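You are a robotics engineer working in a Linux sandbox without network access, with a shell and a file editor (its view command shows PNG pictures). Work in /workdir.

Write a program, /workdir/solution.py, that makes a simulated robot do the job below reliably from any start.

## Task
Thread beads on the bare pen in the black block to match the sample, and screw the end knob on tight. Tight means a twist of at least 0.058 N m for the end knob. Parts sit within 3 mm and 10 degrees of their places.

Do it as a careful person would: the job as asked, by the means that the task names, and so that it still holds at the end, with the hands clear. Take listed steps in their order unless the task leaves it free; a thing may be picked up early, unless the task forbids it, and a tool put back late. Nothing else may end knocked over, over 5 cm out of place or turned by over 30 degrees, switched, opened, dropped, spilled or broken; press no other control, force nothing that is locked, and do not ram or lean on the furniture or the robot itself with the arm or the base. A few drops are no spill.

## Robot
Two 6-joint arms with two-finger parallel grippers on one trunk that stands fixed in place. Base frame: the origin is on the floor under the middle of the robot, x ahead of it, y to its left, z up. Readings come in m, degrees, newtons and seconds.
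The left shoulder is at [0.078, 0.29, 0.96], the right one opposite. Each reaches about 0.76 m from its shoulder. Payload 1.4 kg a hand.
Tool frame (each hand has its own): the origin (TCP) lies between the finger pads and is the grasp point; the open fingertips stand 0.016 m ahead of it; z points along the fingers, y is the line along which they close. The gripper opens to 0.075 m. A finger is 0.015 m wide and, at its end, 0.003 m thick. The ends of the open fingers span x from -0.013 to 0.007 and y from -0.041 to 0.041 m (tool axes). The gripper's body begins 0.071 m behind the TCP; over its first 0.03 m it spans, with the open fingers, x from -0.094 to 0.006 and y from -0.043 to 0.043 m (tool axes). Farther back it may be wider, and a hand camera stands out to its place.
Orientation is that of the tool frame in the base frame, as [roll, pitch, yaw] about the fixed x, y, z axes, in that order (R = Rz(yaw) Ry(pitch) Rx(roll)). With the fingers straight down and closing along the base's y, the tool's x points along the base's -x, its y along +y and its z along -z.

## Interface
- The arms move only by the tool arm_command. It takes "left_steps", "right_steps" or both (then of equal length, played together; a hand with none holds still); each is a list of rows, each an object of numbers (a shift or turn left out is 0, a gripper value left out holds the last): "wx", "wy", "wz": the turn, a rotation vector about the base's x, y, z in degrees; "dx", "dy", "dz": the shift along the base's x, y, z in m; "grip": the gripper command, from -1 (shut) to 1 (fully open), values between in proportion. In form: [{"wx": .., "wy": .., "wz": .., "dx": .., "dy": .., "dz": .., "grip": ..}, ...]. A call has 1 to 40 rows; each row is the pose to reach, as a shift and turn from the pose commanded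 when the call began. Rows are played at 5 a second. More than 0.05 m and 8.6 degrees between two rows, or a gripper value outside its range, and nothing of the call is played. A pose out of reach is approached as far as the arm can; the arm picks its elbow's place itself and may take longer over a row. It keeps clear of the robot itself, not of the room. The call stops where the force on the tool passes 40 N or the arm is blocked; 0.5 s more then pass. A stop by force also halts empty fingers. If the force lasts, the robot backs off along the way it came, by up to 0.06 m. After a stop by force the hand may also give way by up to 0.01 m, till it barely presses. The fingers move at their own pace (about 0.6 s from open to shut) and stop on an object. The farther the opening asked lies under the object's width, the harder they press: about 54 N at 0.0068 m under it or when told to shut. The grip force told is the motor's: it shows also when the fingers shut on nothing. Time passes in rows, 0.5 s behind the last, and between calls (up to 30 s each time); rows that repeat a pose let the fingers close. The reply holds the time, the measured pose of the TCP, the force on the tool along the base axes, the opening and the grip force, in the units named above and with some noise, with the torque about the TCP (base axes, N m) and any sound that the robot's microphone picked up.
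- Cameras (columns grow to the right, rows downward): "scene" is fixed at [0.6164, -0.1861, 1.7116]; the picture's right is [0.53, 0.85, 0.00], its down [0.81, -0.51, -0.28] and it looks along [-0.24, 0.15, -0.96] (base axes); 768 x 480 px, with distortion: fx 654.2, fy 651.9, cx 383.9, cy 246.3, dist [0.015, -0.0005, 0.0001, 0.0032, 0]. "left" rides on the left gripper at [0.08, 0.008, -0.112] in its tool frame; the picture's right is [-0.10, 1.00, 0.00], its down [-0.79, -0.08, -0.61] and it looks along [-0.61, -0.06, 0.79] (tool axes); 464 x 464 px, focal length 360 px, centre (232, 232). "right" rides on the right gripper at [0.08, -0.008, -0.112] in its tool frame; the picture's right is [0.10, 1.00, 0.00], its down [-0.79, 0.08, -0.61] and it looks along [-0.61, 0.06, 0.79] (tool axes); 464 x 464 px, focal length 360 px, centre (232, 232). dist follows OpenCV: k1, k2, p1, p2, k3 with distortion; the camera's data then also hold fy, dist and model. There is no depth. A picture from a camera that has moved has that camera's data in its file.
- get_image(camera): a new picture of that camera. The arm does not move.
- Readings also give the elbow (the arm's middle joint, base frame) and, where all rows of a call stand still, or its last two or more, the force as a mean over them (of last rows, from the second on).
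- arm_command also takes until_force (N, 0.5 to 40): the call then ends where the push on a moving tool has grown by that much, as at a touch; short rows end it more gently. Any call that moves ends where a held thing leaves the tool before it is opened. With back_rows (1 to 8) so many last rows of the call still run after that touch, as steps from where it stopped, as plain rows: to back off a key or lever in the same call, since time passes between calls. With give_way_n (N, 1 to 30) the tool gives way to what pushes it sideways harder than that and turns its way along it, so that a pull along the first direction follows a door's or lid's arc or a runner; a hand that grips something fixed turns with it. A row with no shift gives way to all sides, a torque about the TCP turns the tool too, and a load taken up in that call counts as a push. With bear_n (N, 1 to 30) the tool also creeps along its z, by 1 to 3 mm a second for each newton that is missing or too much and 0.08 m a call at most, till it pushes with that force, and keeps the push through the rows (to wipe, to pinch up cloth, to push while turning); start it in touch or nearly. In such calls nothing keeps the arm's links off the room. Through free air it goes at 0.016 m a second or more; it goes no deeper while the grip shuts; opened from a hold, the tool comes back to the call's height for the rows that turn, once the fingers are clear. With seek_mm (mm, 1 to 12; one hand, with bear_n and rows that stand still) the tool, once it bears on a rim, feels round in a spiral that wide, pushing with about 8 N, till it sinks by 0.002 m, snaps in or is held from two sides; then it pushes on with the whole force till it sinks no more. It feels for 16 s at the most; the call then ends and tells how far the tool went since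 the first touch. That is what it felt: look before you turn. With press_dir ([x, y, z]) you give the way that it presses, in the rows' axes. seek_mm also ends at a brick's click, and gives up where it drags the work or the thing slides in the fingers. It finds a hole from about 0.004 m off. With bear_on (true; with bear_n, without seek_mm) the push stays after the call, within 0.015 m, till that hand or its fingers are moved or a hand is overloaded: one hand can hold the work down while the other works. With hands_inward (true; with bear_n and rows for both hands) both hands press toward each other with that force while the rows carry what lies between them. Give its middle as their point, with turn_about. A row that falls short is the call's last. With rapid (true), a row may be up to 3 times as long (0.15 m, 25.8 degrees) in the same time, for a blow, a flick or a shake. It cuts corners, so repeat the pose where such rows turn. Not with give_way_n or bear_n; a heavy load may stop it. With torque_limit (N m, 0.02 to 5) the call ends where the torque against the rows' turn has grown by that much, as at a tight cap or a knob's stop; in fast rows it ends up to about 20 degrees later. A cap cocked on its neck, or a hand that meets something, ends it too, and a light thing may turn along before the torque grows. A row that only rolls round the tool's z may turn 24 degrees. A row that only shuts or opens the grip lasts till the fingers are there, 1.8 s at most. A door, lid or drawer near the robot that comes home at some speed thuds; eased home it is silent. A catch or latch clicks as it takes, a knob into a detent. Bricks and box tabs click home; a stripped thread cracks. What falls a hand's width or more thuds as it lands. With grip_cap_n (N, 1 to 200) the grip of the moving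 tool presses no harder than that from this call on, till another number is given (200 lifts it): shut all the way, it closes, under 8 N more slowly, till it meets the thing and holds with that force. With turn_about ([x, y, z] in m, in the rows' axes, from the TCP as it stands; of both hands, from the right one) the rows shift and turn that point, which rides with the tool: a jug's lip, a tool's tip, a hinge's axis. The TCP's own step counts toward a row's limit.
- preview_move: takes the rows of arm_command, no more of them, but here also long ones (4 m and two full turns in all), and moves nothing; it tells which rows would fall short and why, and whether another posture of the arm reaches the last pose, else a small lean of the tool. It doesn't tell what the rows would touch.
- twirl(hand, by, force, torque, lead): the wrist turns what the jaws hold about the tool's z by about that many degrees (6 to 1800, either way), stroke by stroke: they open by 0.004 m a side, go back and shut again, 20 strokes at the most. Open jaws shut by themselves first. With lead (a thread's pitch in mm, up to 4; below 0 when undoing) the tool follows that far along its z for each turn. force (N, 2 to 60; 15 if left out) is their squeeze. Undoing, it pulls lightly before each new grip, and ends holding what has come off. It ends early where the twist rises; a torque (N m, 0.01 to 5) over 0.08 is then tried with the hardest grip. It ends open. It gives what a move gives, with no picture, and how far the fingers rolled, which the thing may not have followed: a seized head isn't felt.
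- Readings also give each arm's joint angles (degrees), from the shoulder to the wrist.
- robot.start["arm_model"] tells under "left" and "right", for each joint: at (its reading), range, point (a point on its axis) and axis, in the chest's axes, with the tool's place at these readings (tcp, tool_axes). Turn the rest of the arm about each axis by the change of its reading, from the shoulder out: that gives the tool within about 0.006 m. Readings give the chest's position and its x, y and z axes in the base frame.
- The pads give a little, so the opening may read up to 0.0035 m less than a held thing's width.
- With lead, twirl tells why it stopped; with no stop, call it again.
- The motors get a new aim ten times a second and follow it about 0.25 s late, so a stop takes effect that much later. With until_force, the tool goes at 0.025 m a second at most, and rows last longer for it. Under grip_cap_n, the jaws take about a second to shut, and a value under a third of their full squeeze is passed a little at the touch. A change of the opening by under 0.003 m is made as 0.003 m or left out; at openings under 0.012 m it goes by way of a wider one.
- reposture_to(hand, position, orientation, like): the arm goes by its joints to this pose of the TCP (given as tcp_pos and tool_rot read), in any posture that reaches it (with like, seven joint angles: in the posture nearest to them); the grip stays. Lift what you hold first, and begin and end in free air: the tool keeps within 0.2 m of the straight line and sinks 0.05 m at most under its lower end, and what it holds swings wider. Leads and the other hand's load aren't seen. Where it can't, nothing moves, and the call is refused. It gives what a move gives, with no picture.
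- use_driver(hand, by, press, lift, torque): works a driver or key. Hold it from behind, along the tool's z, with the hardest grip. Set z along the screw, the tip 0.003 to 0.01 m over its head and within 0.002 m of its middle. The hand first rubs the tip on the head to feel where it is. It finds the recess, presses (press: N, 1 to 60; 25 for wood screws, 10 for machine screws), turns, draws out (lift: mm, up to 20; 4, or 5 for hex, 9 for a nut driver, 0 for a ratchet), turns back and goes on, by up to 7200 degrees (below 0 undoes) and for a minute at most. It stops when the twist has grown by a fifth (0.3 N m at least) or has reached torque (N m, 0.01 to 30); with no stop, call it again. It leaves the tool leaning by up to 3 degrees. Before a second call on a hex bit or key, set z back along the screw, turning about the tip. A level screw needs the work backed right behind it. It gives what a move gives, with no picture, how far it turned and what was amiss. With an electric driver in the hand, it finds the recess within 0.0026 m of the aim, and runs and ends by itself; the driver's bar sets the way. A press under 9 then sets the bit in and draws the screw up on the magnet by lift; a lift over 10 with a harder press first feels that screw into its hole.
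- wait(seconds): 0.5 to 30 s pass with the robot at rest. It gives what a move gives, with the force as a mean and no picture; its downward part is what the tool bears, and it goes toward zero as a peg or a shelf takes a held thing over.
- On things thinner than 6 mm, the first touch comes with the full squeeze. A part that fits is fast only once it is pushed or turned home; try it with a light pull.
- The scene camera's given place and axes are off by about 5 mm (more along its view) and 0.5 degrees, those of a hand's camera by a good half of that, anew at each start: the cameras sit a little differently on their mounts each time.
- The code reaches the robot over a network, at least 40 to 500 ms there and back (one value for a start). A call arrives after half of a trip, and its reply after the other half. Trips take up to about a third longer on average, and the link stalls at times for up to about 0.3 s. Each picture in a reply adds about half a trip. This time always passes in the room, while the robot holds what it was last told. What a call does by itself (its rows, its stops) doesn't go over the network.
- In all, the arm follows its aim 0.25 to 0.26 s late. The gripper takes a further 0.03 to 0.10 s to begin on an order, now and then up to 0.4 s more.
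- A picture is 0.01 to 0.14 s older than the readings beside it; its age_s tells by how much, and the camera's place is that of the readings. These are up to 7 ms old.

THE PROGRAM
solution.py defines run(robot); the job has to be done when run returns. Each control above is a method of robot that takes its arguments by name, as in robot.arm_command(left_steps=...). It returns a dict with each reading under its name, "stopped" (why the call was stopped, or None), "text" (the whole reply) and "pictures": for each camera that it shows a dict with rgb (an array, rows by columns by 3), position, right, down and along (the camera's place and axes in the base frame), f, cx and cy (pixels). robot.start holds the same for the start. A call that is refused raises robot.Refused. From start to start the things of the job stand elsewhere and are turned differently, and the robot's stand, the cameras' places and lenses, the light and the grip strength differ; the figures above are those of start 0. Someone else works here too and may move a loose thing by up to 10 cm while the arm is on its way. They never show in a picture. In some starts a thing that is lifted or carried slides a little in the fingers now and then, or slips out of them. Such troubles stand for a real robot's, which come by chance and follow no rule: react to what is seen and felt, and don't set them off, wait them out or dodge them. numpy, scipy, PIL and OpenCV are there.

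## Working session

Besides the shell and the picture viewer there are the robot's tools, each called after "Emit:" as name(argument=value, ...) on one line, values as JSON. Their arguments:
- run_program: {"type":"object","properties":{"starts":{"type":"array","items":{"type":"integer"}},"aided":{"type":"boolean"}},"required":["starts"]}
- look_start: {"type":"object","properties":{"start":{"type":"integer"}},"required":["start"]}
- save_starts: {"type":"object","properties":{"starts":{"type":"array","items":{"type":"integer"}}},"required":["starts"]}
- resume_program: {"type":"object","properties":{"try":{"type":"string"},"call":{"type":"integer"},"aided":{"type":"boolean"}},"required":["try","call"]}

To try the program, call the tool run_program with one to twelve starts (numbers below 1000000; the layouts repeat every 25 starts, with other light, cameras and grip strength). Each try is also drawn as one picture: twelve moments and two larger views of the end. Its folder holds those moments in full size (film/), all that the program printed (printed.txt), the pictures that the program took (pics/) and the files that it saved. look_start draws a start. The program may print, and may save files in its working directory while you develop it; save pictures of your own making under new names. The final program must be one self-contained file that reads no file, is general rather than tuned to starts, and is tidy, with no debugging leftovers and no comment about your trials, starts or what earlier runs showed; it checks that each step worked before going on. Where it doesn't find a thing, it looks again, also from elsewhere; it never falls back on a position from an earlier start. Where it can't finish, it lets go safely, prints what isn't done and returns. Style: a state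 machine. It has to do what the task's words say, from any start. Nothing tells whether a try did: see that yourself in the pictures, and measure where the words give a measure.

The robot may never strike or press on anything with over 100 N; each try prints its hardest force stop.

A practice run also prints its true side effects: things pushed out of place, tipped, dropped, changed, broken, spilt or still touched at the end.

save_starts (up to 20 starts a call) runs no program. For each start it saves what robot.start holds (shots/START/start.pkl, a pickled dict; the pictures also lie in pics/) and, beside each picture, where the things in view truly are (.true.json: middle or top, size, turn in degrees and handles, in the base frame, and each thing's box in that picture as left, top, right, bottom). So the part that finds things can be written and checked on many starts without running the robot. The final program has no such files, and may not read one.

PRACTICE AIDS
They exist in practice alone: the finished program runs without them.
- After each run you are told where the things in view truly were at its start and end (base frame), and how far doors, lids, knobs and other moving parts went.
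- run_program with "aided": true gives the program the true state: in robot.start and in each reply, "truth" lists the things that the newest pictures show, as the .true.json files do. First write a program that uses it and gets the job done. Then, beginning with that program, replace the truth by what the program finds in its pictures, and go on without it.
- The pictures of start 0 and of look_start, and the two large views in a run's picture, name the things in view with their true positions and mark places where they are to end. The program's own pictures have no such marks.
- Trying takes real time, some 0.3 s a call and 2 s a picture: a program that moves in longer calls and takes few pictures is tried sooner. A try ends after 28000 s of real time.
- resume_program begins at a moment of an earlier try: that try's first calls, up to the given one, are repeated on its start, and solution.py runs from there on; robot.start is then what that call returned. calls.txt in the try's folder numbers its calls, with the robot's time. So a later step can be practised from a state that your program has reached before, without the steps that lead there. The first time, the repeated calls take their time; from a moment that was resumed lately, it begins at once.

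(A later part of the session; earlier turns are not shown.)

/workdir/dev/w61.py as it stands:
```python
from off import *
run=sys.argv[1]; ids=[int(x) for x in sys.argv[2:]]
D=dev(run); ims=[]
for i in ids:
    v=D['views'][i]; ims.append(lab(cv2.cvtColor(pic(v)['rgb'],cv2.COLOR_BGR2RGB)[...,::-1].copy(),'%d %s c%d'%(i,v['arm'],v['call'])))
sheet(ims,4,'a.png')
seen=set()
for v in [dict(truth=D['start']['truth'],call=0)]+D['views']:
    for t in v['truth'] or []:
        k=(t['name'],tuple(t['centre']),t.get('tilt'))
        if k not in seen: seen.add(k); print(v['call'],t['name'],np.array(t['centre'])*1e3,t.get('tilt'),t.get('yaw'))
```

```bash
cd /workdir; sed -n 400,690p src/g_job.py
```

```text
        note("  sight", view.id, kind.name, view.at_height(seen.pixel, place[2]) * 1e3, "%.2f %.2f" % (seen.share, kind.oddness(seen.colour)), seen.pixel - view.project(place))
        return seen

    def holding(self):
        return -1 * MM < 2 * self.kind.radius - self.grasp.arm.width < 4 * MM

    def check_hold(self):
        if not self.holding():
            raise Trouble(f"the fingers do not hold the {self.kind.name}")

    # ------------------------------------------------------------ threading

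    def over_pen(self, arm, azimuth, tilt, height, offset):
        """The joints that hold a part on the pen's axis at a height, if there is room for the arm."""
        q = arm.solve(hand_pose(flat(self.pen) + height * UP, azimuth, tilt, offset))
        if q is None or self.ground.room(arm.balls(q, AJAR), tower(self.sample)) < 12 * MM:
            return None
        return q

    def threading(self, arm, tilt):
        """The hand's azimuth over the pen and a pose from which the other hand can watch."""
        key = arm, tilt, self.done, self.failures["align", self.done]
        if key not in self.ways:
            self.ways[key] = self.plan_threading(arm, tilt) if tilt > 19 * DEG else None
        return self.ways[key]

    def plan_threading(self, arm, tilt):
        offset, ways = grip_point(self.kind, tilt), []
        wanted = (135 + 5 * (self.failures["align", self.done] % 3)) * DEG
        for swing in range(-30, 71, 10):
            azimuth = arm.bearing(self.pen) + swing * DEG * arm.inward
            path = [self.over_pen(arm, azimuth, tilt, height, offset) for height in (TIP + 0.04, TIP + 0.01, self.seat)]
            if all(q is not None for q in path):
                busy = np.vstack([arm.balls(q, AJAR) for q in path])
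                for post in self.posts[self.rig.other(arm)]:
                    error = abs(abs(wrap(azimuth - post.azimuth)) - wanted)
                    if error < 18 * DEG:
                        cost = abs(swing - 22) / 40 + strain(path[1]) + post.cost + (error / (9 * DEG)) ** 2
                        ways.append((cost, azimuth, post, busy))
        for cost, azimuth, post, busy in sorted(ways, key=lambda way: way[0]):
            if gap_between(post.balls, busy) > 0.03:
                return Threading(cost, azimuth, post.pose)
        return None

    def rod_offset(self, views):
        """How far across some like views the rod's tip lies from the pen's axis, and how much higher.

        The top bead narrows the search, since edges behind the rod can look like it.
        """
        side = views[0].across(self.tip)
        bead = self.seated(views[0], self.done - 1) if self.done else None
        if bead is None and self.kind is KNOB:
            raise Trouble("the top bead is not in its place")
        guess, reach = (np.zeros(3), 9 * MM) if bead is None else (bead, 1.2 * MM + 0.03 * (TIP - self.seat))
        offset, clear = find_rod(views, self.foot, self.tip + flat(guess), self.seat + 2 * MM, reach)
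        note("  ", views[-1].id, "rod %.1f %.3f" % ((guess @ side + offset) * 1e3, clear))
        if clear > 0.01:
            return guess + offset * side
        if bead is None:
            raise Trouble(f"the {views[0].arm.name} camera does not show the rod")
        return guess

    def measure(self, plate):
        """Where the held part has to go to sit on the rod's tip, as both cameras see it.

        The plate is the watching camera's picture from before the part came down.
        """
        arm, kind = self.grasp.arm, self.kind
        own, watch = self.rig.look(arm), self.rig.look(plate.arm)
        DEV.setdefault("fits", []).append(dict(view=watch.id, own=own.id, plate=plate.id, part=arm.pose.at(self.held), kind=kind.name, tip=self.tip, seat=self.seat, done=self.done))
        shift, rod = find_held(watch, plate, arm, kind, arm.pose.at(self.held)), self.rod_offset([plate, watch])
        sides = np.array([own.across(self.tip), plate.across(self.tip)])
        offsets = np.sum(sides * [self.rod_offset([own]), rod - shift], axis=1)
        level = np.r_[np.linalg.solve(sides[:, :2], offsets), 0]
        height = plate.on_plane(plate.project(self.tip + rod - shift), self.tip + level)[2] if rod[2] else TIP
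        return flat(self.tip) + level + (height + kind.half) * UP

    def align(self):
        """Carry the part over the rod and line it up with the tip."""
        arm, tilt = self.grasp.arm, self.grasp.tilt
        way, watcher = self.threading(arm, tilt), self.rig.other(arm)
        if way is None:
            raise Trouble("there is no room over the pen")
        note("  thread", (way.azimuth - arm.bearing(self.pen)) / DEG, wrap(way.azimuth - azimuth_of(way.watch.R[:, 2])) / DEG, way.cost, norm(way.watch.times(watcher.mount()).p - self.tip))
        self.rig.park(watcher)
        self.rig.travel(arm, hand_pose(self.tip + 40 * MM * UP, way.azimuth, tilt, self.held))
        self.rig.travel(watcher, way.watch, OPEN)
        plate, nudge = self.rig.look(watcher), NUDGES[self.failures["align", self.done]] * heading(way.azimuth)
        target, targets = self.tip + self.kind.half * UP, []
        for tolerance in [3 * MM] + [0.4 * MM] * 6:
            self.check_hold()
            self.rig.hover(arm, self.held, target, 11 * MM if self.kind is KNOB else 7 * MM, tolerance)
            targets.append(self.measure(plate) + nudge)
            target = np.median(targets[-3:], axis=0)
            miss = target - arm.crossing(self.held, target[2])
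            note("  miss %.2f" % (norm(miss) * 1e3), (targets[-1] - self.tip) * 1e3)
            if norm(miss) < 0.5 * MM and norm(flat(targets[-1] - target)) < 1 * MM:
                self.set_on_rod(target[2])
                return self.lower
        raise Trouble("the part does not line up with the rod")

    def set_on_rod(self, height):
        """Sink the part past the height at which the rod's tip would stop it."""
        arm, knob = self.grasp.arm, self.kind is KNOB
        self.in_doubt = True
        self.rig.sink(arm, self.held, height - (7 * MM if knob else 12 * MM))
        note("  sunk", (arm.pose.at(self.held) - flat(self.tip) - height * UP) * 1e3)
        if not (self.knob_caught(height) if knob else arm.pose.at(self.held)[2] < height - 8.5 * MM):
            self.in_doubt = False
            raise Trouble(f"the {self.kind.name} did not go onto the rod")

    def knob_caught(self, height):
        """Try the knob with a pull to over the height at which it meets the tip: the pen has to follow."""
        arm = self.grasp.arm
        pull = max(0, height + 8 * MM - arm.pose.at(self.held)[2])
        self.rig.follow(arm, self.rig.line(arm, arm.pose, arm.pose.moved(pull * UP)))
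        lift = arm.pose.at(self.held)[2] - height + 4 * MM
        note("  deep %.1f" % (lift * 1e3))
        if self.seated(self.rig.look(arm), self.done - 1, lift) is None:
            return False
        self.rig.sink(arm, self.held, height - 7 * MM)
        return True

    def lower(self):
        """Take the part down the rod, which stands the pen upright, and let go."""
        arm = self.grasp.arm
        start, place = arm.pose, arm.pose.at(self.held)
        height = min(place[2], self.rest(self.done)[2] + 3 * MM)
        end = flat(place + (self.foot - place) * (place[2] - height) / (place[2] - self.foot[2])) + height * UP
        if self.kind is KNOB:
            end = flat(self.pen) + (place[2] - 2 * MM) * UP
        self.held = None
        self.rig.follow(arm, self.rig.line(arm, start, start.moved(end - place)))
        self.let_go(arm)
        return self.confirm

    def let_go(self, arm):
        self.rig.grip(arm, min(arm.width + 12 * MM, OPEN))
        if self.grasp and arm is self.grasp.arm:
            self.held = None
        self.rig.rise(arm)

    def confirm(self):
        if self.kind is not KNOB and self.seated(self.rig.look(self.rig.other(self.grasp.arm)), self.done) is None:
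            raise Trouble(f"the {self.kind.name} bead is not on the pen")
        return self.advance

    def advance(self):
        print(f"the {self.kind.name} is on the rod")
        self.done, self.thing, self.tried, self.in_doubt = self.done + 1, None, [], False
        return self.pending

    # ------------------------------------------------------------ screwing

    def stroke_plan(self):
        """The arm, tilt and azimuths of the widest clockwise stroke round the pen."""
        plans = []
        for arm, tilt in product(self.arms, np.radians([40, 35, 45, 30, 50])):
            azimuths = arm.bearing(self.pen) - np.radians(np.arange(-60, 61, 5))
            free = [all(self.over_pen(arm, azimuth, tilt, height, grip_point(KNOB, tilt)) is not None
                        for height in (TIP, TIP + 10 * MM)) for azimuth in azimuths]
            for first, count in product(range(len(azimuths)), (15, 13, 11, 9, 7)):
                if sum(free[first:first + count]) == count:
                    cost = abs(first + count // 2 - 12) / 3 + abs(tilt / DEG - 40) / 5 + 5 * arm.distance(self.pen)
                    plans.append((cost - count, arm, tilt, azimuths[first:first + count]))
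        if not plans:
            raise Trouble("there is no room to turn the knob")
        return min(plans, key=lambda plan: plan[0])[1:]

    def screw(self):
        """Turn the knob stroke by stroke until the wrist has clearly felt the twist asked for.

        A stroke begins with a light grip that slips on the seated knob. Only its last degrees are
        made with the full grip, pressing down so that the loose block stays put. The strokes are
        short once the knob resists, and the fingers reach lower if they have slid off its dome.
        """
        for each in self.arms:
            self.rig.park(each)
        arm, tilt, azimuths = self.stroke_plan()
        note("  stroke", arm.name, tilt / DEG, (azimuths[[0, -1]] - arm.bearing(self.pen)) / DEG)
        offset = grip_point(KNOB, tilt)
        knob = self.rest(-1) - 0.5 * MM * self.failures["screw", self.done] * UP
        self.rig.travel(arm, hand_pose(knob + 20 * MM * UP, azimuths[0], tilt, offset), AJAR)
        if self.seated(self.rig.look(arm), len(self.order) - 2) is None:
            raise Trouble("the pen is not where it was")

        def swing(angles, lift, lead=0):
            poses = [hand_pose(knob + lift * UP, angle, tilt, offset) for angle in angles]
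            self.rig.follow(arm, [self.rig.joints(arm, pose) + lead for pose in poses])

        stroke, sag = azimuths, 0.0     # the hand sags while the fingers shut
        while self.turned < self.TURNS * 2 * np.pi and not self.tight:
            self.rig.land(arm, offset, knob + sag * UP, 2 * MM, 1.2 * MM)
            self.rig.grip(arm, 0, 14)
            note("  grip", (arm.pose.at(offset) - knob) * 1e3, arm.width * 1e3, DEV['calls'][-1][2][arm.name + '_grasp_force'])
            if not 11 * MM < arm.width < 16 * MM:
                self.done -= arm.width < 8 * MM
                raise Trouble("the fingers do not hold the knob")
            sag += 0.3 * (knob - arm.pose.at(offset))[2]
            swing(stroke[1:-3], -3 * MM)
            self.rig.grip(arm, 0)
            press = arm.push(-3 * UP)
            swing(stroke[-3:], -2 * MM, press)
            self.turned += np.ptp(stroke)
            stroke = azimuths[-5:] if self.resists(arm) else azimuths
            note("stroke", len(self.twists), "twist %.3f" % (self.twists[-1] - np.median(self.twists)), (arm.pose.at(offset) - knob) * 1e3, arm.width * 1e3)
            self.rig.move(arm, [arm.aim - press])
            self.rig.grip(arm, AJAR)
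            swing(stroke[::-1], 6 * MM)
        self.rig.rise(arm)
        return self.verify if self.tight else self.finish

    def resists(self, arm):
        """Whether the twist stands out from the wrist's friction in the other strokes; if so, measure it well."""
        self.twists.append(self.rig.mean_twist(arm, 3))
        friction = np.median(self.twists)
        if len(self.twists) < 6 or self.twists[-1] - friction < TIGHT / 2:
            return False
        twist = self.rig.mean_twist(arm, 16) - friction
        self.surplus += max(0, twist - TIGHT)
        print(f"the knob's twist is {twist:.3f} N m")
        return twist > TIGHT / 2

    # ------------------------------------------------------------ troubles and the end

    def free_spots(self):
        """Places on the bare table, those within the easiest reach of both arms first."""
        places = [flat(self.pen) + TABLE * UP - distance * heading(azimuth_of(self.pen) + swing)
                  for distance, swing in product(np.arange(0.11, 0.3, 0.03), np.radians(range(-90, 91, 15)))]
        for place in sorted(places, key=lambda each: max(abs(arm.distance(each) - 0.4) for arm in self.arms)):
            if all(norm(place - thing.place) > 0.05 for thing in self.things) and self.ground.bare(place, 0.025):
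                yield place

    def set_down(self):
        """Stand the held part on a free spot."""
        arm, tilt, others = self.grasp.arm, self.grasp.tilt, self.obstacles()
        for place, swing in product(self.free_spots(), np.radians([0, 25, -25])):
            place = place + self.kind.half * UP
            pose = hand_pose(place, arm.bearing(place) + swing, tilt, self.held)
            q = arm.solve(pose)
            if (q is not None and self.ground.room(arm.balls(q, AJAR) + [0, 0, 0.01, 0.01], others) > -1 * MM
                    and self.rig.can_descend(arm, pose, AJAR)):
                self.rig.park(self.rig.other(arm))
                self.rig.travel(arm, pose.moved(8 * MM * UP))
                self.rig.sink(arm, self.held, place[2] - 2 * MM)
                self.things.insert(0, Thing(self.kind, flat(arm.pose.at(self.held)) + place[2] * UP))
                self.let_go(arm)
                return self.search if self.failures["align", self.done] else self.choose
        raise Trouble("there is no free spot on the table")

    def holder(self):
        """The arm that carries a part, if one does."""
        return self.grasp.arm if self.held is not None and self.holding() else None

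    def recover(self):
        """Get the hands clear, then try again or look at how things stand."""
        holder = self.holder()
        if holder and self.kind is KNOB and norm(holder.pose.at(self.held) - self.tip) < 0.03:
            self.rig.anchor(holder)
            if self.knob_caught(TIP + KNOB.half):
                return self.lower
        for arm in self.arms:
            self.rig.anchor(arm)
            if arm is not holder:
                self.rig.grip(arm, max(AJAR, arm.width))
            self.rig.rise(arm)
        if holder:
            return self.set_down if self.failures["align", self.done] % 3 == 0 else self.align
        self.held = None
        return self.search if self.posts else self.survey

    def finish(self):
        """Put down what is still held, clear the hands and tell how far the job got."""
        for arm in self.arms:
            try:
                self.rig.anchor(arm)
                if arm is self.holder():
                    self.rig.rise(arm)
                    self.set_down()
                self.let_go(arm)
                self.rig.park(arm)
            except self.troubles as trouble:
                print(f"finish: {trouble}")
        left = [f"threading the {kind.name}" for kind in self.order[self.done:]] if self.order else ["threading"]
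        left += ["tightening the knob"] * (not self.tight) + ["the check against the sample"] * (not self.verified)
        print("not done: " + ", ".join(left) if left else "done: the beads match the sample and the knob is tight")


def run(robot):
    Job(robot).run()
```

```bash
cd /workdir/dev; python w61.py 063_start5012 44 45 49 50 54 55 61 62 73 74 78 79 | head -40
```

```text
0 gold spacer bead [ 221. -375.  744.] 0 -118.0
0 purple round bead [ 299. -249.  747.] 0 -26.0
0 white faceted bead [ 357. -409.  755.] 0 -130.0
0 pink melon bead [ 497. -348.  748.] 0 24.0
0 teal round bead [ 352. -289.  747.] 0 77.0
0 gold spacer bead [536. -61. 744.] 0 -76.0
0 end knob [ 355. -190.  748.] 0 61.0
0 blue faceted bead [ 343. -371.  755.] 0 -135.0
0 pin board [ 325. -353.  747.] 0 -135.0
0 bare pen [ 439. -284.  822.] 0 -135.0
0 pen block [ 439. -284.  764.] 0 -135.0
0 pin board [ 508. -169.  747.] 0 -135.0
0 yellow round bead [ 564. -224.  757.] 0 -135.0
18 sliding lid [691.  32. 749.] 0 -45.0
20 wooden bead case [888. 144. 761.] 0 -135.0
20 sample stand [ 689. -254.  823.] 0 -114.0
82 gold spacer bead [ 438. -287.  936.] 0 -42.0
84 gold spacer bead [ 439. -287.  910.] 0 -42.0
91 gold spacer bead [ 440. -283.  910.] 0 -42.0
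97 gold spacer bead [ 437. -284.  824.] 2 -42.0
97 bare pen [ 438. -284.  822.] 2 -135.0
114 purple round bead [ 438. -285.  936.] 2 -26.0
116 purple round bead [ 439. -287.  910.] 2 -26.0
122 purple round bead [ 436. -284.  911.] 2 -26.0
128 purple round bead [ 437. -284.  835.] 2 -26.0
144 white faceted bead [ 438. -287.  939.] 21 -39.0
146 white faceted bead [ 438. -284.  911.] 21 -38.0
150 white faceted bead [ 436. -284.  911.] 22 -39.0
160 purple round bead [ 437. -283.  835.] 2 -26.0
160 white faceted bead [ 439. -287.  939.] 22 -29.0
160 gold spacer bead [ 438. -283.  824.] 2 -41.0
160 bare pen [ 438. -283.  822.] 2 -135.0
162 white faceted bead [ 440. -287.  912.] 22 -29.0
167 white faceted bead [ 438. -281.  912.] 22 -29.0
177 white faceted bead [ 439. -286.  939.] 23 -29.0
179 white faceted bead [ 439. -288.  914.] 23 -29.0
184 white faceted bead [ 438. -281.  911.] 23 -29.0
187 white faceted bead [ 437. -281.  910.] 24 -29.0
202 purple round bead [ 438. -282.  835.] 2 -26.0
202 white faceted bead [381. -31. 745.] 0 -62.0
```

View /workdir/dev/a.png

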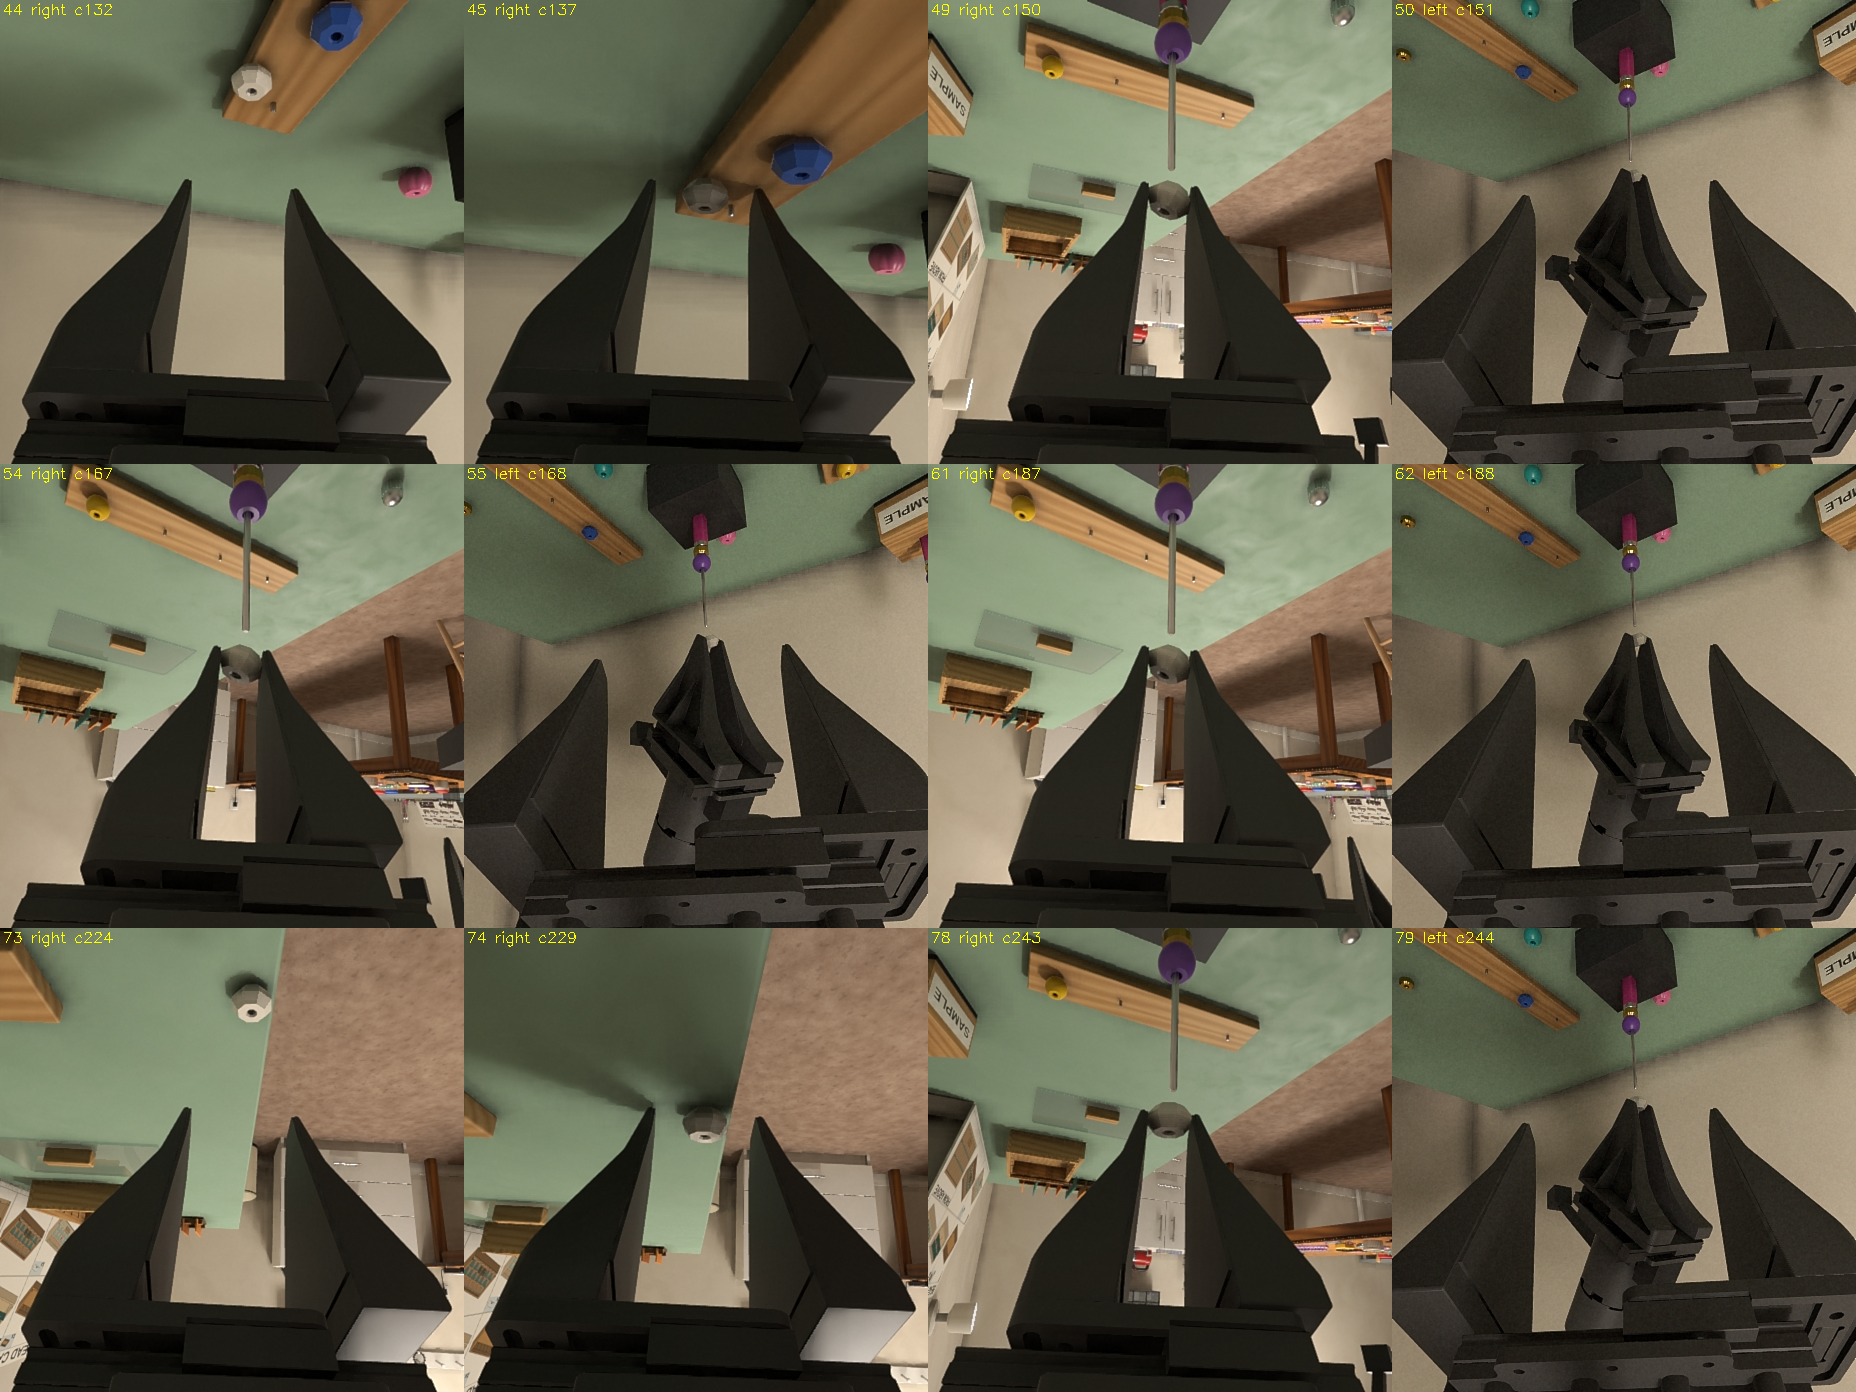

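```bash
cd /workdir; cat src/f_ground.py; cat src/a_head.py
```

```text
# ---------------------------------------------------------------- obstacles

class Ground:
    """What stands on the table: the columns that no view saw through to its green."""

    CELL, ORIGIN, SIZE = 4 * MM, np.array([-0.2, -0.9]), (300, 450)
    TRUNK = np.array([[0.162, 0.45, 0.865], [0.06, 0.15, 2]])    # corners of the robot's plate and mast
    LEVELS = np.array([2, 36, 56, 90, 130, 175]) * MM           # heights that are tested
    TOPS = np.array([17, 50, 90, 130, 175, 300, np.inf]) * MM   # of what is left there; then the walls
    WALL_MARGIN = 12 * MM                                       # a wall may stand short of the green's edge

    def __init__(self):
        self.cells = np.dstack(np.indices(self.SIZE)) * self.CELL + self.ORIGIN
        self.trunk, self.distances = self.TRUNK, None
        self.clear()

    def clear(self):
        self.free = np.zeros((len(self.LEVELS), *self.SIZE), bool)
        self.wood = np.zeros(self.SIZE)     # the views' votes for a board

    def over(self, height):
        return np.dstack([self.cells, np.full(self.SIZE, TABLE + height)])

    def index(self, points):
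        cells = np.rint((points[:, :2] - self.ORIGIN) / self.CELL).astype(int)
        return tuple(np.clip(cells, 0, np.subtract(self.SIZE, 1)).T)

    def carve(self, views, arms):
        """Add what some views show."""
        self.trunk = self.TRUNK + np.mean([arm.errors[12:15] for arm in arms], axis=0) * [1, 0, 1]
        for view in views:
            self.free |= [sample(view.table, view.project(self.over(height))) > 0.9 for height in self.LEVELS]
            self.wood += sample(2 * view.mask(WOOD) - 1, view.project(self.over(BOARD)))
        top = cv2.morphologyEx(np.uint8(self.free[0]), cv2.MORPH_OPEN, np.ones((7, 7)))
        _, labels, stats, _ = cv2.connectedComponentsWithStats(top)
        corners = np.argwhere(labels == 1 + stats[1:, 4].argmax())
        stand = np.vstack([(arm.base[:2] + 0.13 * heading(a)[:2] - self.ORIGIN) / self.CELL
                           for arm in arms for a in np.arange(8) * np.pi / 4])
        self.top, self.room_mask = self.hull(corners), self.hull(np.vstack([corners, stand]))
        inner = (cv2.erode(self.top, np.ones((7, 7))) > 0) & (self.cells[..., 0] > self.trunk[0, 0] + 0.02)
        self.solid = ~np.logical_or.accumulate(self.free) & inner
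        for level in self.solid[1:]:
            level[:] = cv2.morphologyEx(np.uint8(level), cv2.MORPH_OPEN, np.ones((5, 5)))

    def forget(self, pens, parts):
        """Take out the pens above their blocks and the loose parts; balls stand for them instead."""
        boards = cv2.dilate(np.uint8(self.wood > 0), np.ones((3, 3))) > 0
        for place in pens:
            self.solid[2:, norm(self.cells - place[:2]) < 0.1] = False
        for part in parts:
            self.solid[0, (norm(self.cells - part.place[:2]) < part.kind.radius + 12 * MM) & ~boards] = False

    def hull(self, cells):
        outline = cv2.convexHull(np.int32(cells[:, ::-1]))
        return cv2.fillConvexPoly(np.zeros(self.SIZE, np.uint8), outline, 1)

    def measure(self):
        """Work out each cell's distance from what stands up to each level; it is negative inside."""
        def reach(region):
            return np.maximum(cv2.distanceTransform(np.uint8(region), cv2.DIST_L2, 5) - 0.5, 0) * self.CELL

        self.distances = np.dstack([reach(~layer) - reach(layer) for layer in (*self.solid, self.room_mask == 0)])
        self.distances[..., -1] -= self.WALL_MARGIN

    def clearances(self, balls):
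        """The room between each ball (columns) and what stands up to each level (rows)."""
        beside = sample(self.distances, (balls[None, :, 1::-1] - self.ORIGIN[::-1]) / self.CELL)[0].T
        above = balls[:, 2] - TABLE - self.TOPS[:, None]
        inside = np.minimum(np.maximum(beside, above), 0)
        return np.hypot(np.maximum(beside, 0), np.maximum(above, 0)) + inside - balls[:, 3]

    def room(self, balls, others=(), lowest=0):
        """The least room between an arm's balls and the obstacles, `others` among them.

        The fingers may reach below level `lowest`.
        """
        hand, body = balls[:HAND], balls[FINGERS:]
        outside = np.maximum(np.c_[hand[:, 0], abs(hand[:, 1]), hand[:, 2]] - self.trunk[:, None], 0)
        least = min(np.min(norm(outside) - hand[:, 3]) - 16 * MM, np.min(body[:, 2] - body[:, 3]) - TABLE)
        if self.distances is None:
            return least
        room = self.clearances(balls)
        room[-1, HAND + 4:] = np.inf
        room[:lowest, :FINGERS] = np.inf
        return min(least, room.min(), gap_between(balls, np.array(others)) if len(others) else np.inf)

    def bare(self, place, radius):
        """Whether the table's green was seen all round a place."""
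        return self.free[0][self.index(place + radius * np.array([heading(angle) for angle in range(6)]))].all()

    def shows(self, eye, point, others):
        """Whether nothing higher than a board stands between a camera and a point."""
        line = np.c_[np.linspace(point, eye, 12)[2:], np.full(10, 5 * MM)]
        return self.clearances(line)[1:].min() > 0 and gap_between(line, np.array(others)) > 0


"""Thread beads on the bare pen to match the sample, and screw the end knob on tight.

Both hand cameras first survey the table, which also calibrates the arms. Each part is then
picked under its hand's camera and lined up over the rod while the other hand watches from the
side. The knob is screwed on by swinging the hand about the rod until the wrist feels it tight.

Lengths are in metres and angles in radians. A "read" pose is what the motors report; every
other pose is a true one, in a frame whose table top lies at TABLE.
"""
from collections import Counter, namedtuple
from itertools import product

import cv2
import numpy as np
from scipy.spatial.transform import Rotation

MM, DEG = 1e-3, np.pi / 180
UP = np.array([0.0, 0.0, 1.0])
TABLE = 0.74
CRUISE = TABLE + 0.21                      # fingertip height that clears the pen and the sample
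BOARD, BLOCK = 10 * MM, 48 * MM            # the heights of a pin board and of a pen's block
COLLAR, TIP = TABLE + 80 * MM, TABLE + 158 * MM    # where the pen's rod begins and ends
ROD = 1.5 * MM                             # its radius
TIGHT = 0.058                              # N m
OPEN, AJAR = 75 * MM, 34 * MM              # gripper openings
CORNER = np.array([5, 0, 16]) * MM         # between the fingertips' corners on the camera's side, tool frame
HEEL = np.array([-6, 0, 16]) * MM          # and between their other corners
NAIL = np.array([-1, 3.5, 12]) * MM        # on the back of a shut fingertip


class Trouble(Exception):
    """A step did not work out."""


# ---------------------------------------------------------------- geometry

class Pose(namedtuple("Pose", "p R")):
    """A position and its axes (columns)."""

    def at(self, local):
        return self.p + np.asarray(local) @ self.R.T

    def local(self, point):
        return (np.asarray(point) - self.p) @ self.R

    def moved(self, shift):
        return Pose(self.p + shift, self.R)

    def times(self, other):
        return Pose(self.at(other.p), self.R @ other.R)

    def inverse(self):
        return Pose(-self.p @ self.R, self.R.T)


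def norm(v):
    return np.linalg.norm(v, axis=-1)


def unit(v):
    return v / np.linalg.norm(v, axis=-1, keepdims=True)


def flat(v):
    return v * np.array([1.0, 1.0, 0.0])


def wrap(angle, period=2 * np.pi):
    return (angle + period / 2) % period - period / 2


def skew(v):
    return np.array([[0, -v[2], v[1]], [v[2], 0, -v[0]], [-v[1], v[0], 0]])


def turn(vector):
    return cv2.Rodrigues(np.asarray(vector, float))[0]


def turn_between(start, end):
    return Rotation.from_matrix(end @ start.T).as_rotvec()


def damped(matrix, wanted, damping):
    return np.linalg.solve(matrix.T @ matrix + damping * np.eye(matrix.shape[1]), matrix.T @ wanted)


def heading(azimuth):
    return np.array([np.cos(azimuth), np.sin(azimuth), 0.0])


def azimuth_of(v):
    return np.arctan2(v[1], v[0])


def hand_pose(point, azimuth, tilt, offset=CORNER, roll=0.0):
    """The pose that puts `offset` (tool frame) at `point`, fingers leaning toward `azimuth`."""
    axes = turn(UP * azimuth) @ turn([0, np.pi - tilt, 0]) @ turn(UP * roll)
    return Pose(point - axes @ offset, axes)
```

```bash
cd /workdir; cat src/d_view.py
```

```text
# ---------------------------------------------------------------- pictures

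class View:
    """A hand camera's picture, in colours relative to the table's green."""

    def __init__(self, arm, picture):
        self.arm, self.q, self.sense = arm, arm.q, arm.sense
        self.read = Pose(arm.read.p, given_camera(picture).R @ arm.given_mount.R.T)
        self.rgb, self.focus = picture["rgb"], picture["f"]
        self.centre = np.array([picture["cx"], picture["cy"]]) - 0.5
        self.smooth = smooth = cv2.GaussianBlur(self.rgb.astype(np.float32), (0, 0), 0.6) + 1
        hsv = cv2.cvtColor(self.rgb, cv2.COLOR_RGB2HSV)
        green = cv2.inRange(hsv, (36, 30, 60), (80, 150, 255)) > 0
        if green.sum() > 4000 or arm.table_colour is None:
            arm.table_colour = np.median(smooth[green] if green.any() else smooth[0], axis=0)
        self.smooth_table = arm.table_colour
        logs = np.log(smooth / arm.table_colour)
        self.colour = np.dstack([logs[..., 0] - logs[..., 1], logs[..., 2] - logs[..., 1], logs.mean(axis=2)])
        self.table = np.float32((norm(self.colour[..., :2]) < 0.11) & (self.colour[..., 2] > -1.2))
        self.place()

    def place(self):
        self.tool = self.arm.true_pose(self.q, self.sense, self.read)
        self.camera = self.tool.times(self.arm.mount())

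    def changed(self, earlier, point):
        """How surely each pixel differs from an earlier picture, matched to this one round a point."""
        pixels = np.dstack(np.indices(self.table.shape)[::-1]) - self.project(point)
        ratio = np.log(self.smooth / np.maximum(sample(earlier.smooth, pixels + earlier.project(point)), 1))
        return np.clip(norm(ratio - np.median(ratio[norm(pixels) < 25], axis=0)) / 0.06 - 1, 0, 1)

    def mask(self, kind):
        return np.float32(kind.likeness(self.colour))

    def standing(self):
        """How surely each pixel shows something else than the table or a board, lit or in shadow."""
        return np.float32(np.clip(norm(self.colour[..., :2]) / 0.08 - 1, 0, 1) * (1 - WOOD.likeness(self.colour)))

    def project(self, points):
        seen = self.camera.local(points)
        return self.focus * seen[..., :2] / np.maximum(seen[..., 2:], 1e-3) + self.centre

    def pixels(self, length, point):
        """How large a length shows at a point."""
        return length * self.focus / norm(point - self.camera.p)

    def ray(self, pixel):
        slope = (np.asarray(pixel) - self.centre) / self.focus
        return unit(np.concatenate([slope, np.ones_like(slope[..., :1])], axis=-1)) @ self.camera.R.T

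    def on_plane(self, pixel, point):
        """Where a pixel's ray meets the upright plane through a point that faces the camera."""
        ray, facing = self.ray(pixel), flat(point - self.camera.p)
        return self.camera.p + ray * (facing @ facing) / (ray @ facing)

    def across(self, point):
        """The level direction that runs across the line of sight to a point."""
        return unit(np.cross(UP, point - self.camera.p))

    def at_height(self, pixel, height):
        ray = self.ray(pixel)
        return self.camera.p + ray * (height - self.camera.p[2]) / np.minimum(ray[..., 2:], -1e-3)


def sample(image, pixels):
    """The image's values at (rows of) pixels; zero outside it."""
    return cv2.remap(image, pixels.astype(np.float32), None, cv2.INTER_LINEAR)


class Kind:
    """A kind of part: its profile (radius, height about its middle, in mm) and its colour."""

    def __init__(self, name, profile, colour, spread, darkest=-1.6, floors=(0, BOARD)):
        self.name, self.colour, self.spread, self.darkest = name, np.array(colour), np.array(spread), darkest
        self.radius, self.half = np.max(profile, axis=0) * MM
        self.profile = np.array(profile) * MM
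        self.levels = TABLE + np.array(floors) + self.half      # where its middle can be at rest
        self.points = np.vstack([radius * heading(a) + height * UP for radius, height in profile
                                 for a in np.arange(24) * np.pi / 12]) * MM

    def oddness(self, colour):
        """How many spreads a hue lies off the kind's own."""
        return norm((colour[..., :2] - self.colour[:2]) / self.spread)

    def likeness(self, colour):
        near = np.clip(2.5 - 2 * self.oddness(colour), 0, 1)
        return near * np.clip(0.5 + 3 * (colour[..., 2] - self.darkest), 0, 1)


def ball(radius, half):
    return [(np.sqrt(radius ** 2 - z ** 2), z) for z in np.linspace(-half, half, 9)]


ROUND, FACETED = ball(8.4, 7), [(5.7, -5), (8.5, -1.3), (8.5, 1.3), (5.7, 5)]
BEADS = [Kind("gold", [(5, -4), (6.9, -2.5), (6.9, 2.5), (5, 4)], (0.36, -0.75, -0.3), (0.24, 0.33)),
         Kind("purple", ROUND, (0.53, 0.85, -0.4), (0.3, 0.42)),
         Kind("white", FACETED, (0.19, 0.10, 0.4), (0.10, 0.11), -0.45),
         Kind("pink", ball(10.8, 8.5), (0.80, 0.45, 0), (0.3, 0.2)),
         Kind("teal", ROUND, (-0.85, 0.13, -0.45), (0.5, 0.22)),
         Kind("blue", FACETED, (-0.22, 0.76, -0.45), (0.3, 0.38)),
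         Kind("yellow", ROUND, (0.38, -1.35, -0.25), (0.25, 0.7))]
KNOB = Kind("knob", [(7, -7.5), (7, 1), (6.4, 1.1), (5.9, 3.5), (4.5, 5.6), (2.4, 7), (0, 7.5)],
            (0.13, 0.10, -0.1), (0.17, 0.07), -0.9)
DOME = Kind("dome", KNOB.profile[1:] / MM, KNOB.colour, KNOB.spread, KNOB.darkest)      # the knob's clearest part
BARREL = Kind("barrel", [(6.5, -14), (6.5, 14)], (1.2, 0.72, -0.3), (0.48, 0.4), -2.2, [BLOCK])
WOOD = Kind("wood", [(0, 0)], (0.44, -0.3, 0), (0.14, 0.12))
PARTS = BEADS + [KNOB]


def silhouette(view, points, count=64):
    """Evenly spaced pixels on the outline of a convex thing, and their outward normals."""
    hull = cv2.convexHull(view.project(points).astype(np.float32))[:, 0]
    hull = np.vstack([hull, hull[0]])
    along = np.r_[0, np.cumsum(norm(np.diff(hull, axis=0)))]
    marks = np.linspace(0, along[-1], count, endpoint=False)
    rim = np.c_[np.interp(marks, along, hull[:, 0]), np.interp(marks, along, hull[:, 1])]
    tangents = unit(np.roll(rim, -1, axis=0) - np.roll(rim, 1, axis=0))
    return rim, tangents[:, ::-1] * [1, -1]


Fit = namedtuple("Fit", "pixel share")


def fit_outline(view, rim, normals, reach, mask, pull=0):
    """Shift an outline by up to `reach` pixels onto the edges round a mask; `pull` favours small shifts.

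    Returns the shift and the share of the outline that was seen.
    """
    step = 0.2
    offsets = np.arange(-1.5 * reach - 4, 1.5 * reach + 4, step)
    strips = rim[:, None] + normals[:, None] * offsets[:, None]

    def beside(image, pixels):
        return sample(image, strips + normals[:, None] * pixels)

    def best_shift(score, around, span):
        shifts = around + span * np.dstack(np.meshgrid(*[np.linspace(-1, 1, 21)] * 2)).reshape(-1, 2)
        places = np.dstack(np.broadcast_arrays((shifts @ normals.T - offsets[0]) / step, np.arange(len(rim))))
        values = sample(score, places)
        best = np.argmax(values.mean(axis=1) - pull * (norm(shifts - around) / span) ** 2)
        return shifts[best], values[best]

    outer, inner = beside(view.smooth, 0.7), beside(view.smooth, -0.7)
    edge = norm(outer - inner) / (0.05 * norm(outer + inner + view.smooth_table))
    depths = np.array([0.7, 1.5, 2.5]) * np.clip(np.ptp(rim[:, 0]) / 28, 1, 2)
    inside, outside = [np.mean([beside(np.float32(mask), way) for way in side * depths], axis=0) for side in (-1, 1)]
    outside = np.maximum(outside, 0)
    score = 0.6 * np.maximum(inside, 0) * edge / (1 + edge) + 0.4 * (inside - outside)
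    shift, values = best_shift(score, np.zeros(2), reach)
    window = np.ones((1, round(3 / step)))
    crest = (edge / (0.3 + cv2.dilate(edge, window))) ** 2
    shift, _ = best_shift(crest * cv2.dilate(np.maximum(inside - outside, 0), window), shift, 2.5)
    return Fit(shift, np.mean(values > 0.15))


def trace(view, kind, centre, reach, mask=None):
    """Find the pixel of a part's middle within `reach` pixels of where `centre` shows.

    The mask tells how much each pixel may belong to the part; by default its colour does.
    """
    rim, normals = silhouette(view, centre + kind.points)
    if kind is BARREL:                  # beads may hide its top
        shows = normals @ unit(view.project(centre + MM * UP) - view.project(centre)) < 0.5
        rim, normals = rim[shows], normals[shows]
    fit = fit_outline(view, rim, normals, reach, view.mask(kind) if mask is None else mask)
    return fit._replace(pixel=view.project(centre) + fit.pixel)


def beyond(pixels, rim):
    """Which pixels lie outside an outline."""
    return np.array([cv2.pointPolygonTest(np.float32(rim), pixel, True) < -1 for pixel in pixels.tolist()])


def find_held(view, plate, arm, kind, part):
    """How far from `part` a view shows what the other arm holds: the fingers first, then the part in them.

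    The plate is the same view without the hand.
    """
    fingers = [arm.pose.at((FINGER_END + [0, arm.width / 2, 0]) * [1, side, 1]) for side in (-1, 1)]
    fingers.sort(key=lambda finger: norm(finger[0] - view.camera.p))
    (near, out_near), (far, out_far) = [silhouette(view, finger) for finger in fingers]
    rim, out = silhouette(view, part + kind.points)
    onward = unit(view.project(arm.pose.at(CORNER)) - view.project(arm.pose.at([-5 * MM, 0, 0])))
    normals = np.vstack([out_near, out_far])
    shows = np.r_[beyond(near, far), beyond(far, near) & beyond(far, rim)] & (normals @ onward > -0.5)
    face = np.median(sample(view.colour, (0.7 * near.mean(axis=0) + 0.3 * near)[None])[0], axis=0)
    new, odd = view.changed(plate, part - 15 * MM * UP), view.colour - face
    dark = new * np.clip(1.8 - 4 * odd[..., 2], 0, 1) * np.clip(3 - 10 * norm(odd[..., :2]), 0, 1)
    hand = fit_outline(view, np.vstack([near, far])[shows], normals[shows], view.pixels(6 * MM, part), dark)
    like, shows = view.mask(kind), beyond(rim, near)
    mask = like * new - 0.5 * (1 - like) * (1 - new)
    fit, wide = [fit_outline(view, rim[shows] + hand.pixel, out[shows], view.pixels(reach, part), mask, pull)
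                 for reach, pull in ((4 * MM, 0.25), (10 * MM, 0))]
    if wide.share > fit.share + 0.3:    # it has slid in the fingers
        fit = wide
    note("  ", view.id, "part", 1e3 * (view.on_plane(view.project(part) + hand.pixel, part) - part), 1e3 * (view.on_plane(view.project(part) + fit.pixel, part) - part), "%.2f %.2f" % (hand.share, fit.share))
    if hand.share + fit.share < 0.7:
        raise Trouble(f"the {view.arm.name} camera does not show the {kind.name} in the fingers")
    return view.on_plane(view.project(part) + hand.pixel + fit.pixel, part) - part


Sighting = namedtuple("Sighting", "view kind pixel share colour wood")


def examine(view, kind, centre, reach, mask):
    """Fit a standing part's outline; take its hue, and the brightness of its rim against the ground's."""
    pixel, share = trace(view, kind, centre, reach, mask)
    rim = silhouette(view, centre + kind.points)[0] - view.project(centre)
    rings = sample(view.colour, pixel + np.multiply.outer([0.3, 0.45, 0.6, 0.75, 1.6], rim))
    colour = np.median(rings[:3], axis=(0, 1))
    colour[2] = np.median(rings[3, :, 2]) - np.percentile(rings[4, :, 2], 65)
    return Sighting(view, kind, pixel, share, colour, WOOD.likeness(rings[4]).mean())


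def spot(views, kind):
    """Whatever in some views looks like a standing part of one kind."""
    found = []
    for view in views:
        mask = view.mask(kind)
        _, _, stats, middles = cv2.connectedComponentsWithStats(np.uint8(cv2.GaussianBlur(mask, (0, 0), 1.2) > 0.35))
        for label in np.flatnonzero(stats[1:, 4] >= 12) + 1:
            centre = view.at_height(middles[label], kind.levels[0])
            if not 0.06 < norm(centre - view.camera.p) < 0.9:
                continue
            rim = silhouette(view, centre + kind.points)[0]
            area, size = cv2.contourArea(rim.astype(np.float32)), np.ptp(rim, axis=0)
            if 0.2 < stats[label, 4] / area < 1.8 and np.all(stats[label, 2:4] <= 1.35 * size + 3):
                found.append(examine(view, kind, centre, 2 + 0.2 * size.max(), mask))
    return [each for each in found if each.share > 0.35]


def looks_like(kind, colour, share):
    nearest = min(PARTS, key=lambda each: norm((colour - each.colour) * [1, 1, 0.5]))
    if kind is KNOB:                    # its side mirrors the table, which spoils its hue and its outline
        return nearest is kind and kind.oddness(colour) < 1.2
    return kind is BARREL or (nearest is kind and kind.oddness(colour) < 1 and share > 0.55)


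class Thing:
    """A part that was found: its kind and the place of its middle."""

    def __init__(self, kind, place, sightings=()):
        self.kind, self.place, self.sightings = kind, place, sightings
        self.raised = place[2] > kind.levels[0] + BOARD / 2


def gather(sightings, kind, gate, least=3):
    """The things on which at least so many sightings of one kind agree within `gate` pixels."""
    things = []
    if len(sightings) < least:
        return things
    places = np.array([s.view.at_height(s.pixel, level) for level in kind.levels for s in sightings])
    votes = np.maximum(1 - np.transpose([norm(s.view.project(places) - s.pixel) / gate for s in sightings]) ** 2, 0)
    while True:
        best = votes.sum(axis=1).argmax()
        members = np.flatnonzero(votes[best])
        if len(members) < least:
            return things
        votes[:, members] = 0
        agreed = [sightings[i] for i in members]
        if looks_like(kind, np.median([s.colour for s in agreed], axis=0), np.median([s.share for s in agreed])):
            on_table = np.median([s.wood for s in agreed]) < 0.2
            things.append(Thing(kind, meet(agreed, kind.levels[0] if on_table else places[best, 2]), agreed))


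def meet(sightings, height, slack=0.01 * MM):
    """The point within about `slack` of a height that lies nearest to the sightings' rays."""
    weight = (0.1 * DEG / slack) ** 2
    normal, pull = np.diag([0, 0, weight]), weight * height * UP
    for s in sightings:
        ray, eye = s.view.ray(s.pixel), s.view.camera.p
        across = (np.eye(3) - np.outer(ray, ray)) / norm(s.view.at_height(s.pixel, height) - eye) ** 2
        normal, pull = normal + across, pull + across @ eye
    return np.linalg.solve(normal, pull)


def seen_empty(views, place):
    """In how many views there is only table at a place."""
    return sum(sample(view.table, view.project(place)[None, None]).item() > 0.9 for view in views)


def take_stock(views):
    """All the things that the views agree on, the best seen first, one to a place."""
    found = [thing for kind in PARTS + [BARREL]
             for thing in gather(spot(views, kind), kind, 3.5 if kind in BEADS else 6)]
    things = []
    for thing in sorted(found, key=lambda each: -sum(s.share for s in each.sightings)):
        own = sum(all(norm(s.view.project(other.place) - s.pixel) > s.view.pixels(other.kind.radius, other.place)
                      for other in things) for s in thing.sightings)
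        if (own > max(2, 2 * seen_empty(views, thing.place))
                and all(norm(flat(thing.place - other.place)) > (0.05 if other.kind is BARREL else 0.014)
                        for other in things)):
            things.append(thing)
    return things


def find_rod(views, foot, tip, lowest, reach):
    """How far across some like views the rod's tip lies from `tip`, and how clearly the rod shows."""
    side, offsets = views[0].across(tip), np.arange(-reach, reach, 0.1 * MM)
    part = (np.arange(lowest, tip[2] - 1.5 * MM, 0.5 * MM)[:, None, None] - foot[2]) / (tip[2] - foot[2])
    flank = ROD + 2.2 / views[0].pixels(1, tip)

    def ridges(view, start):
        lines = start + part * (tip - start + offsets[:, None] * side)
        left, *inner, right = [sample(view.smooth, view.project(lines + way * side)) / norm(view.smooth_table)
                               for way in (-flank, *np.linspace(-ROD, ROD, 7), flank)]
        ridge = np.mean([np.minimum(np.minimum(norm(each - left), norm(each - right)), 0.15) for each in inner], axis=0)
        return np.mean(ridge - 0.3 * np.minimum(norm(left - right), 0.2), axis=0)

    scores = [[ridges(view, foot + shift * MM * side) for view in views] for shift in range(-3, 4)]
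    score = np.mean(scores, axis=1).max(axis=0)
    return offsets[score.argmax()], score.max()


def match(views, kind, centre):
    """How much the side of a threaded part that faces each view has the kind's colour."""
    heights = np.linspace(-0.7, 0.7, 6) * kind.half
    radii = np.interp(heights, kind.profile[:, 1], kind.profile[:, 0])
    scores = []
    for view in views:
        facing = np.array([heading(azimuth_of(view.camera.p - centre) + a) for a in np.linspace(-0.5, 0.5, 5)])
        points = centre + radii[:, None, None] * facing + heights[:, None, None] * UP
        scores.append(kind.likeness(sample(view.colour, view.project(points))).mean())
    return np.mean(scores)


def read_stack(views, barrel):
    """The beads on a finished pen from the collar up, each with how well it matches."""
    length = round((TIP - COLLAR) / MM)
    scores = {(kind, foot): match(views, kind, flat(barrel) + (COLLAR + foot * MM + kind.half) * UP)
              for kind in BEADS for foot in range(-3, length)}
    stacks = []
    for start in range(-3, 4):
        best = {start: (0.0, [])}
        for foot in range(start, length):
            for kind in BEADS if foot in best else []:
                height, (total, stack) = round(2 * kind.half / MM), best[foot]
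                if total + scores[kind, foot] * height > best.get(foot + height, (-1,))[0]:
                    best[foot + height] = (total + scores[kind, foot] * height, stack + [(kind, scores[kind, foot])])
        stacks += [(total / (top - start), stack) for top, (total, stack) in best.items()
                   if length - 11 <= top - start <= length - 3]
    return max(stacks, key=lambda each: each[0])[1]
```

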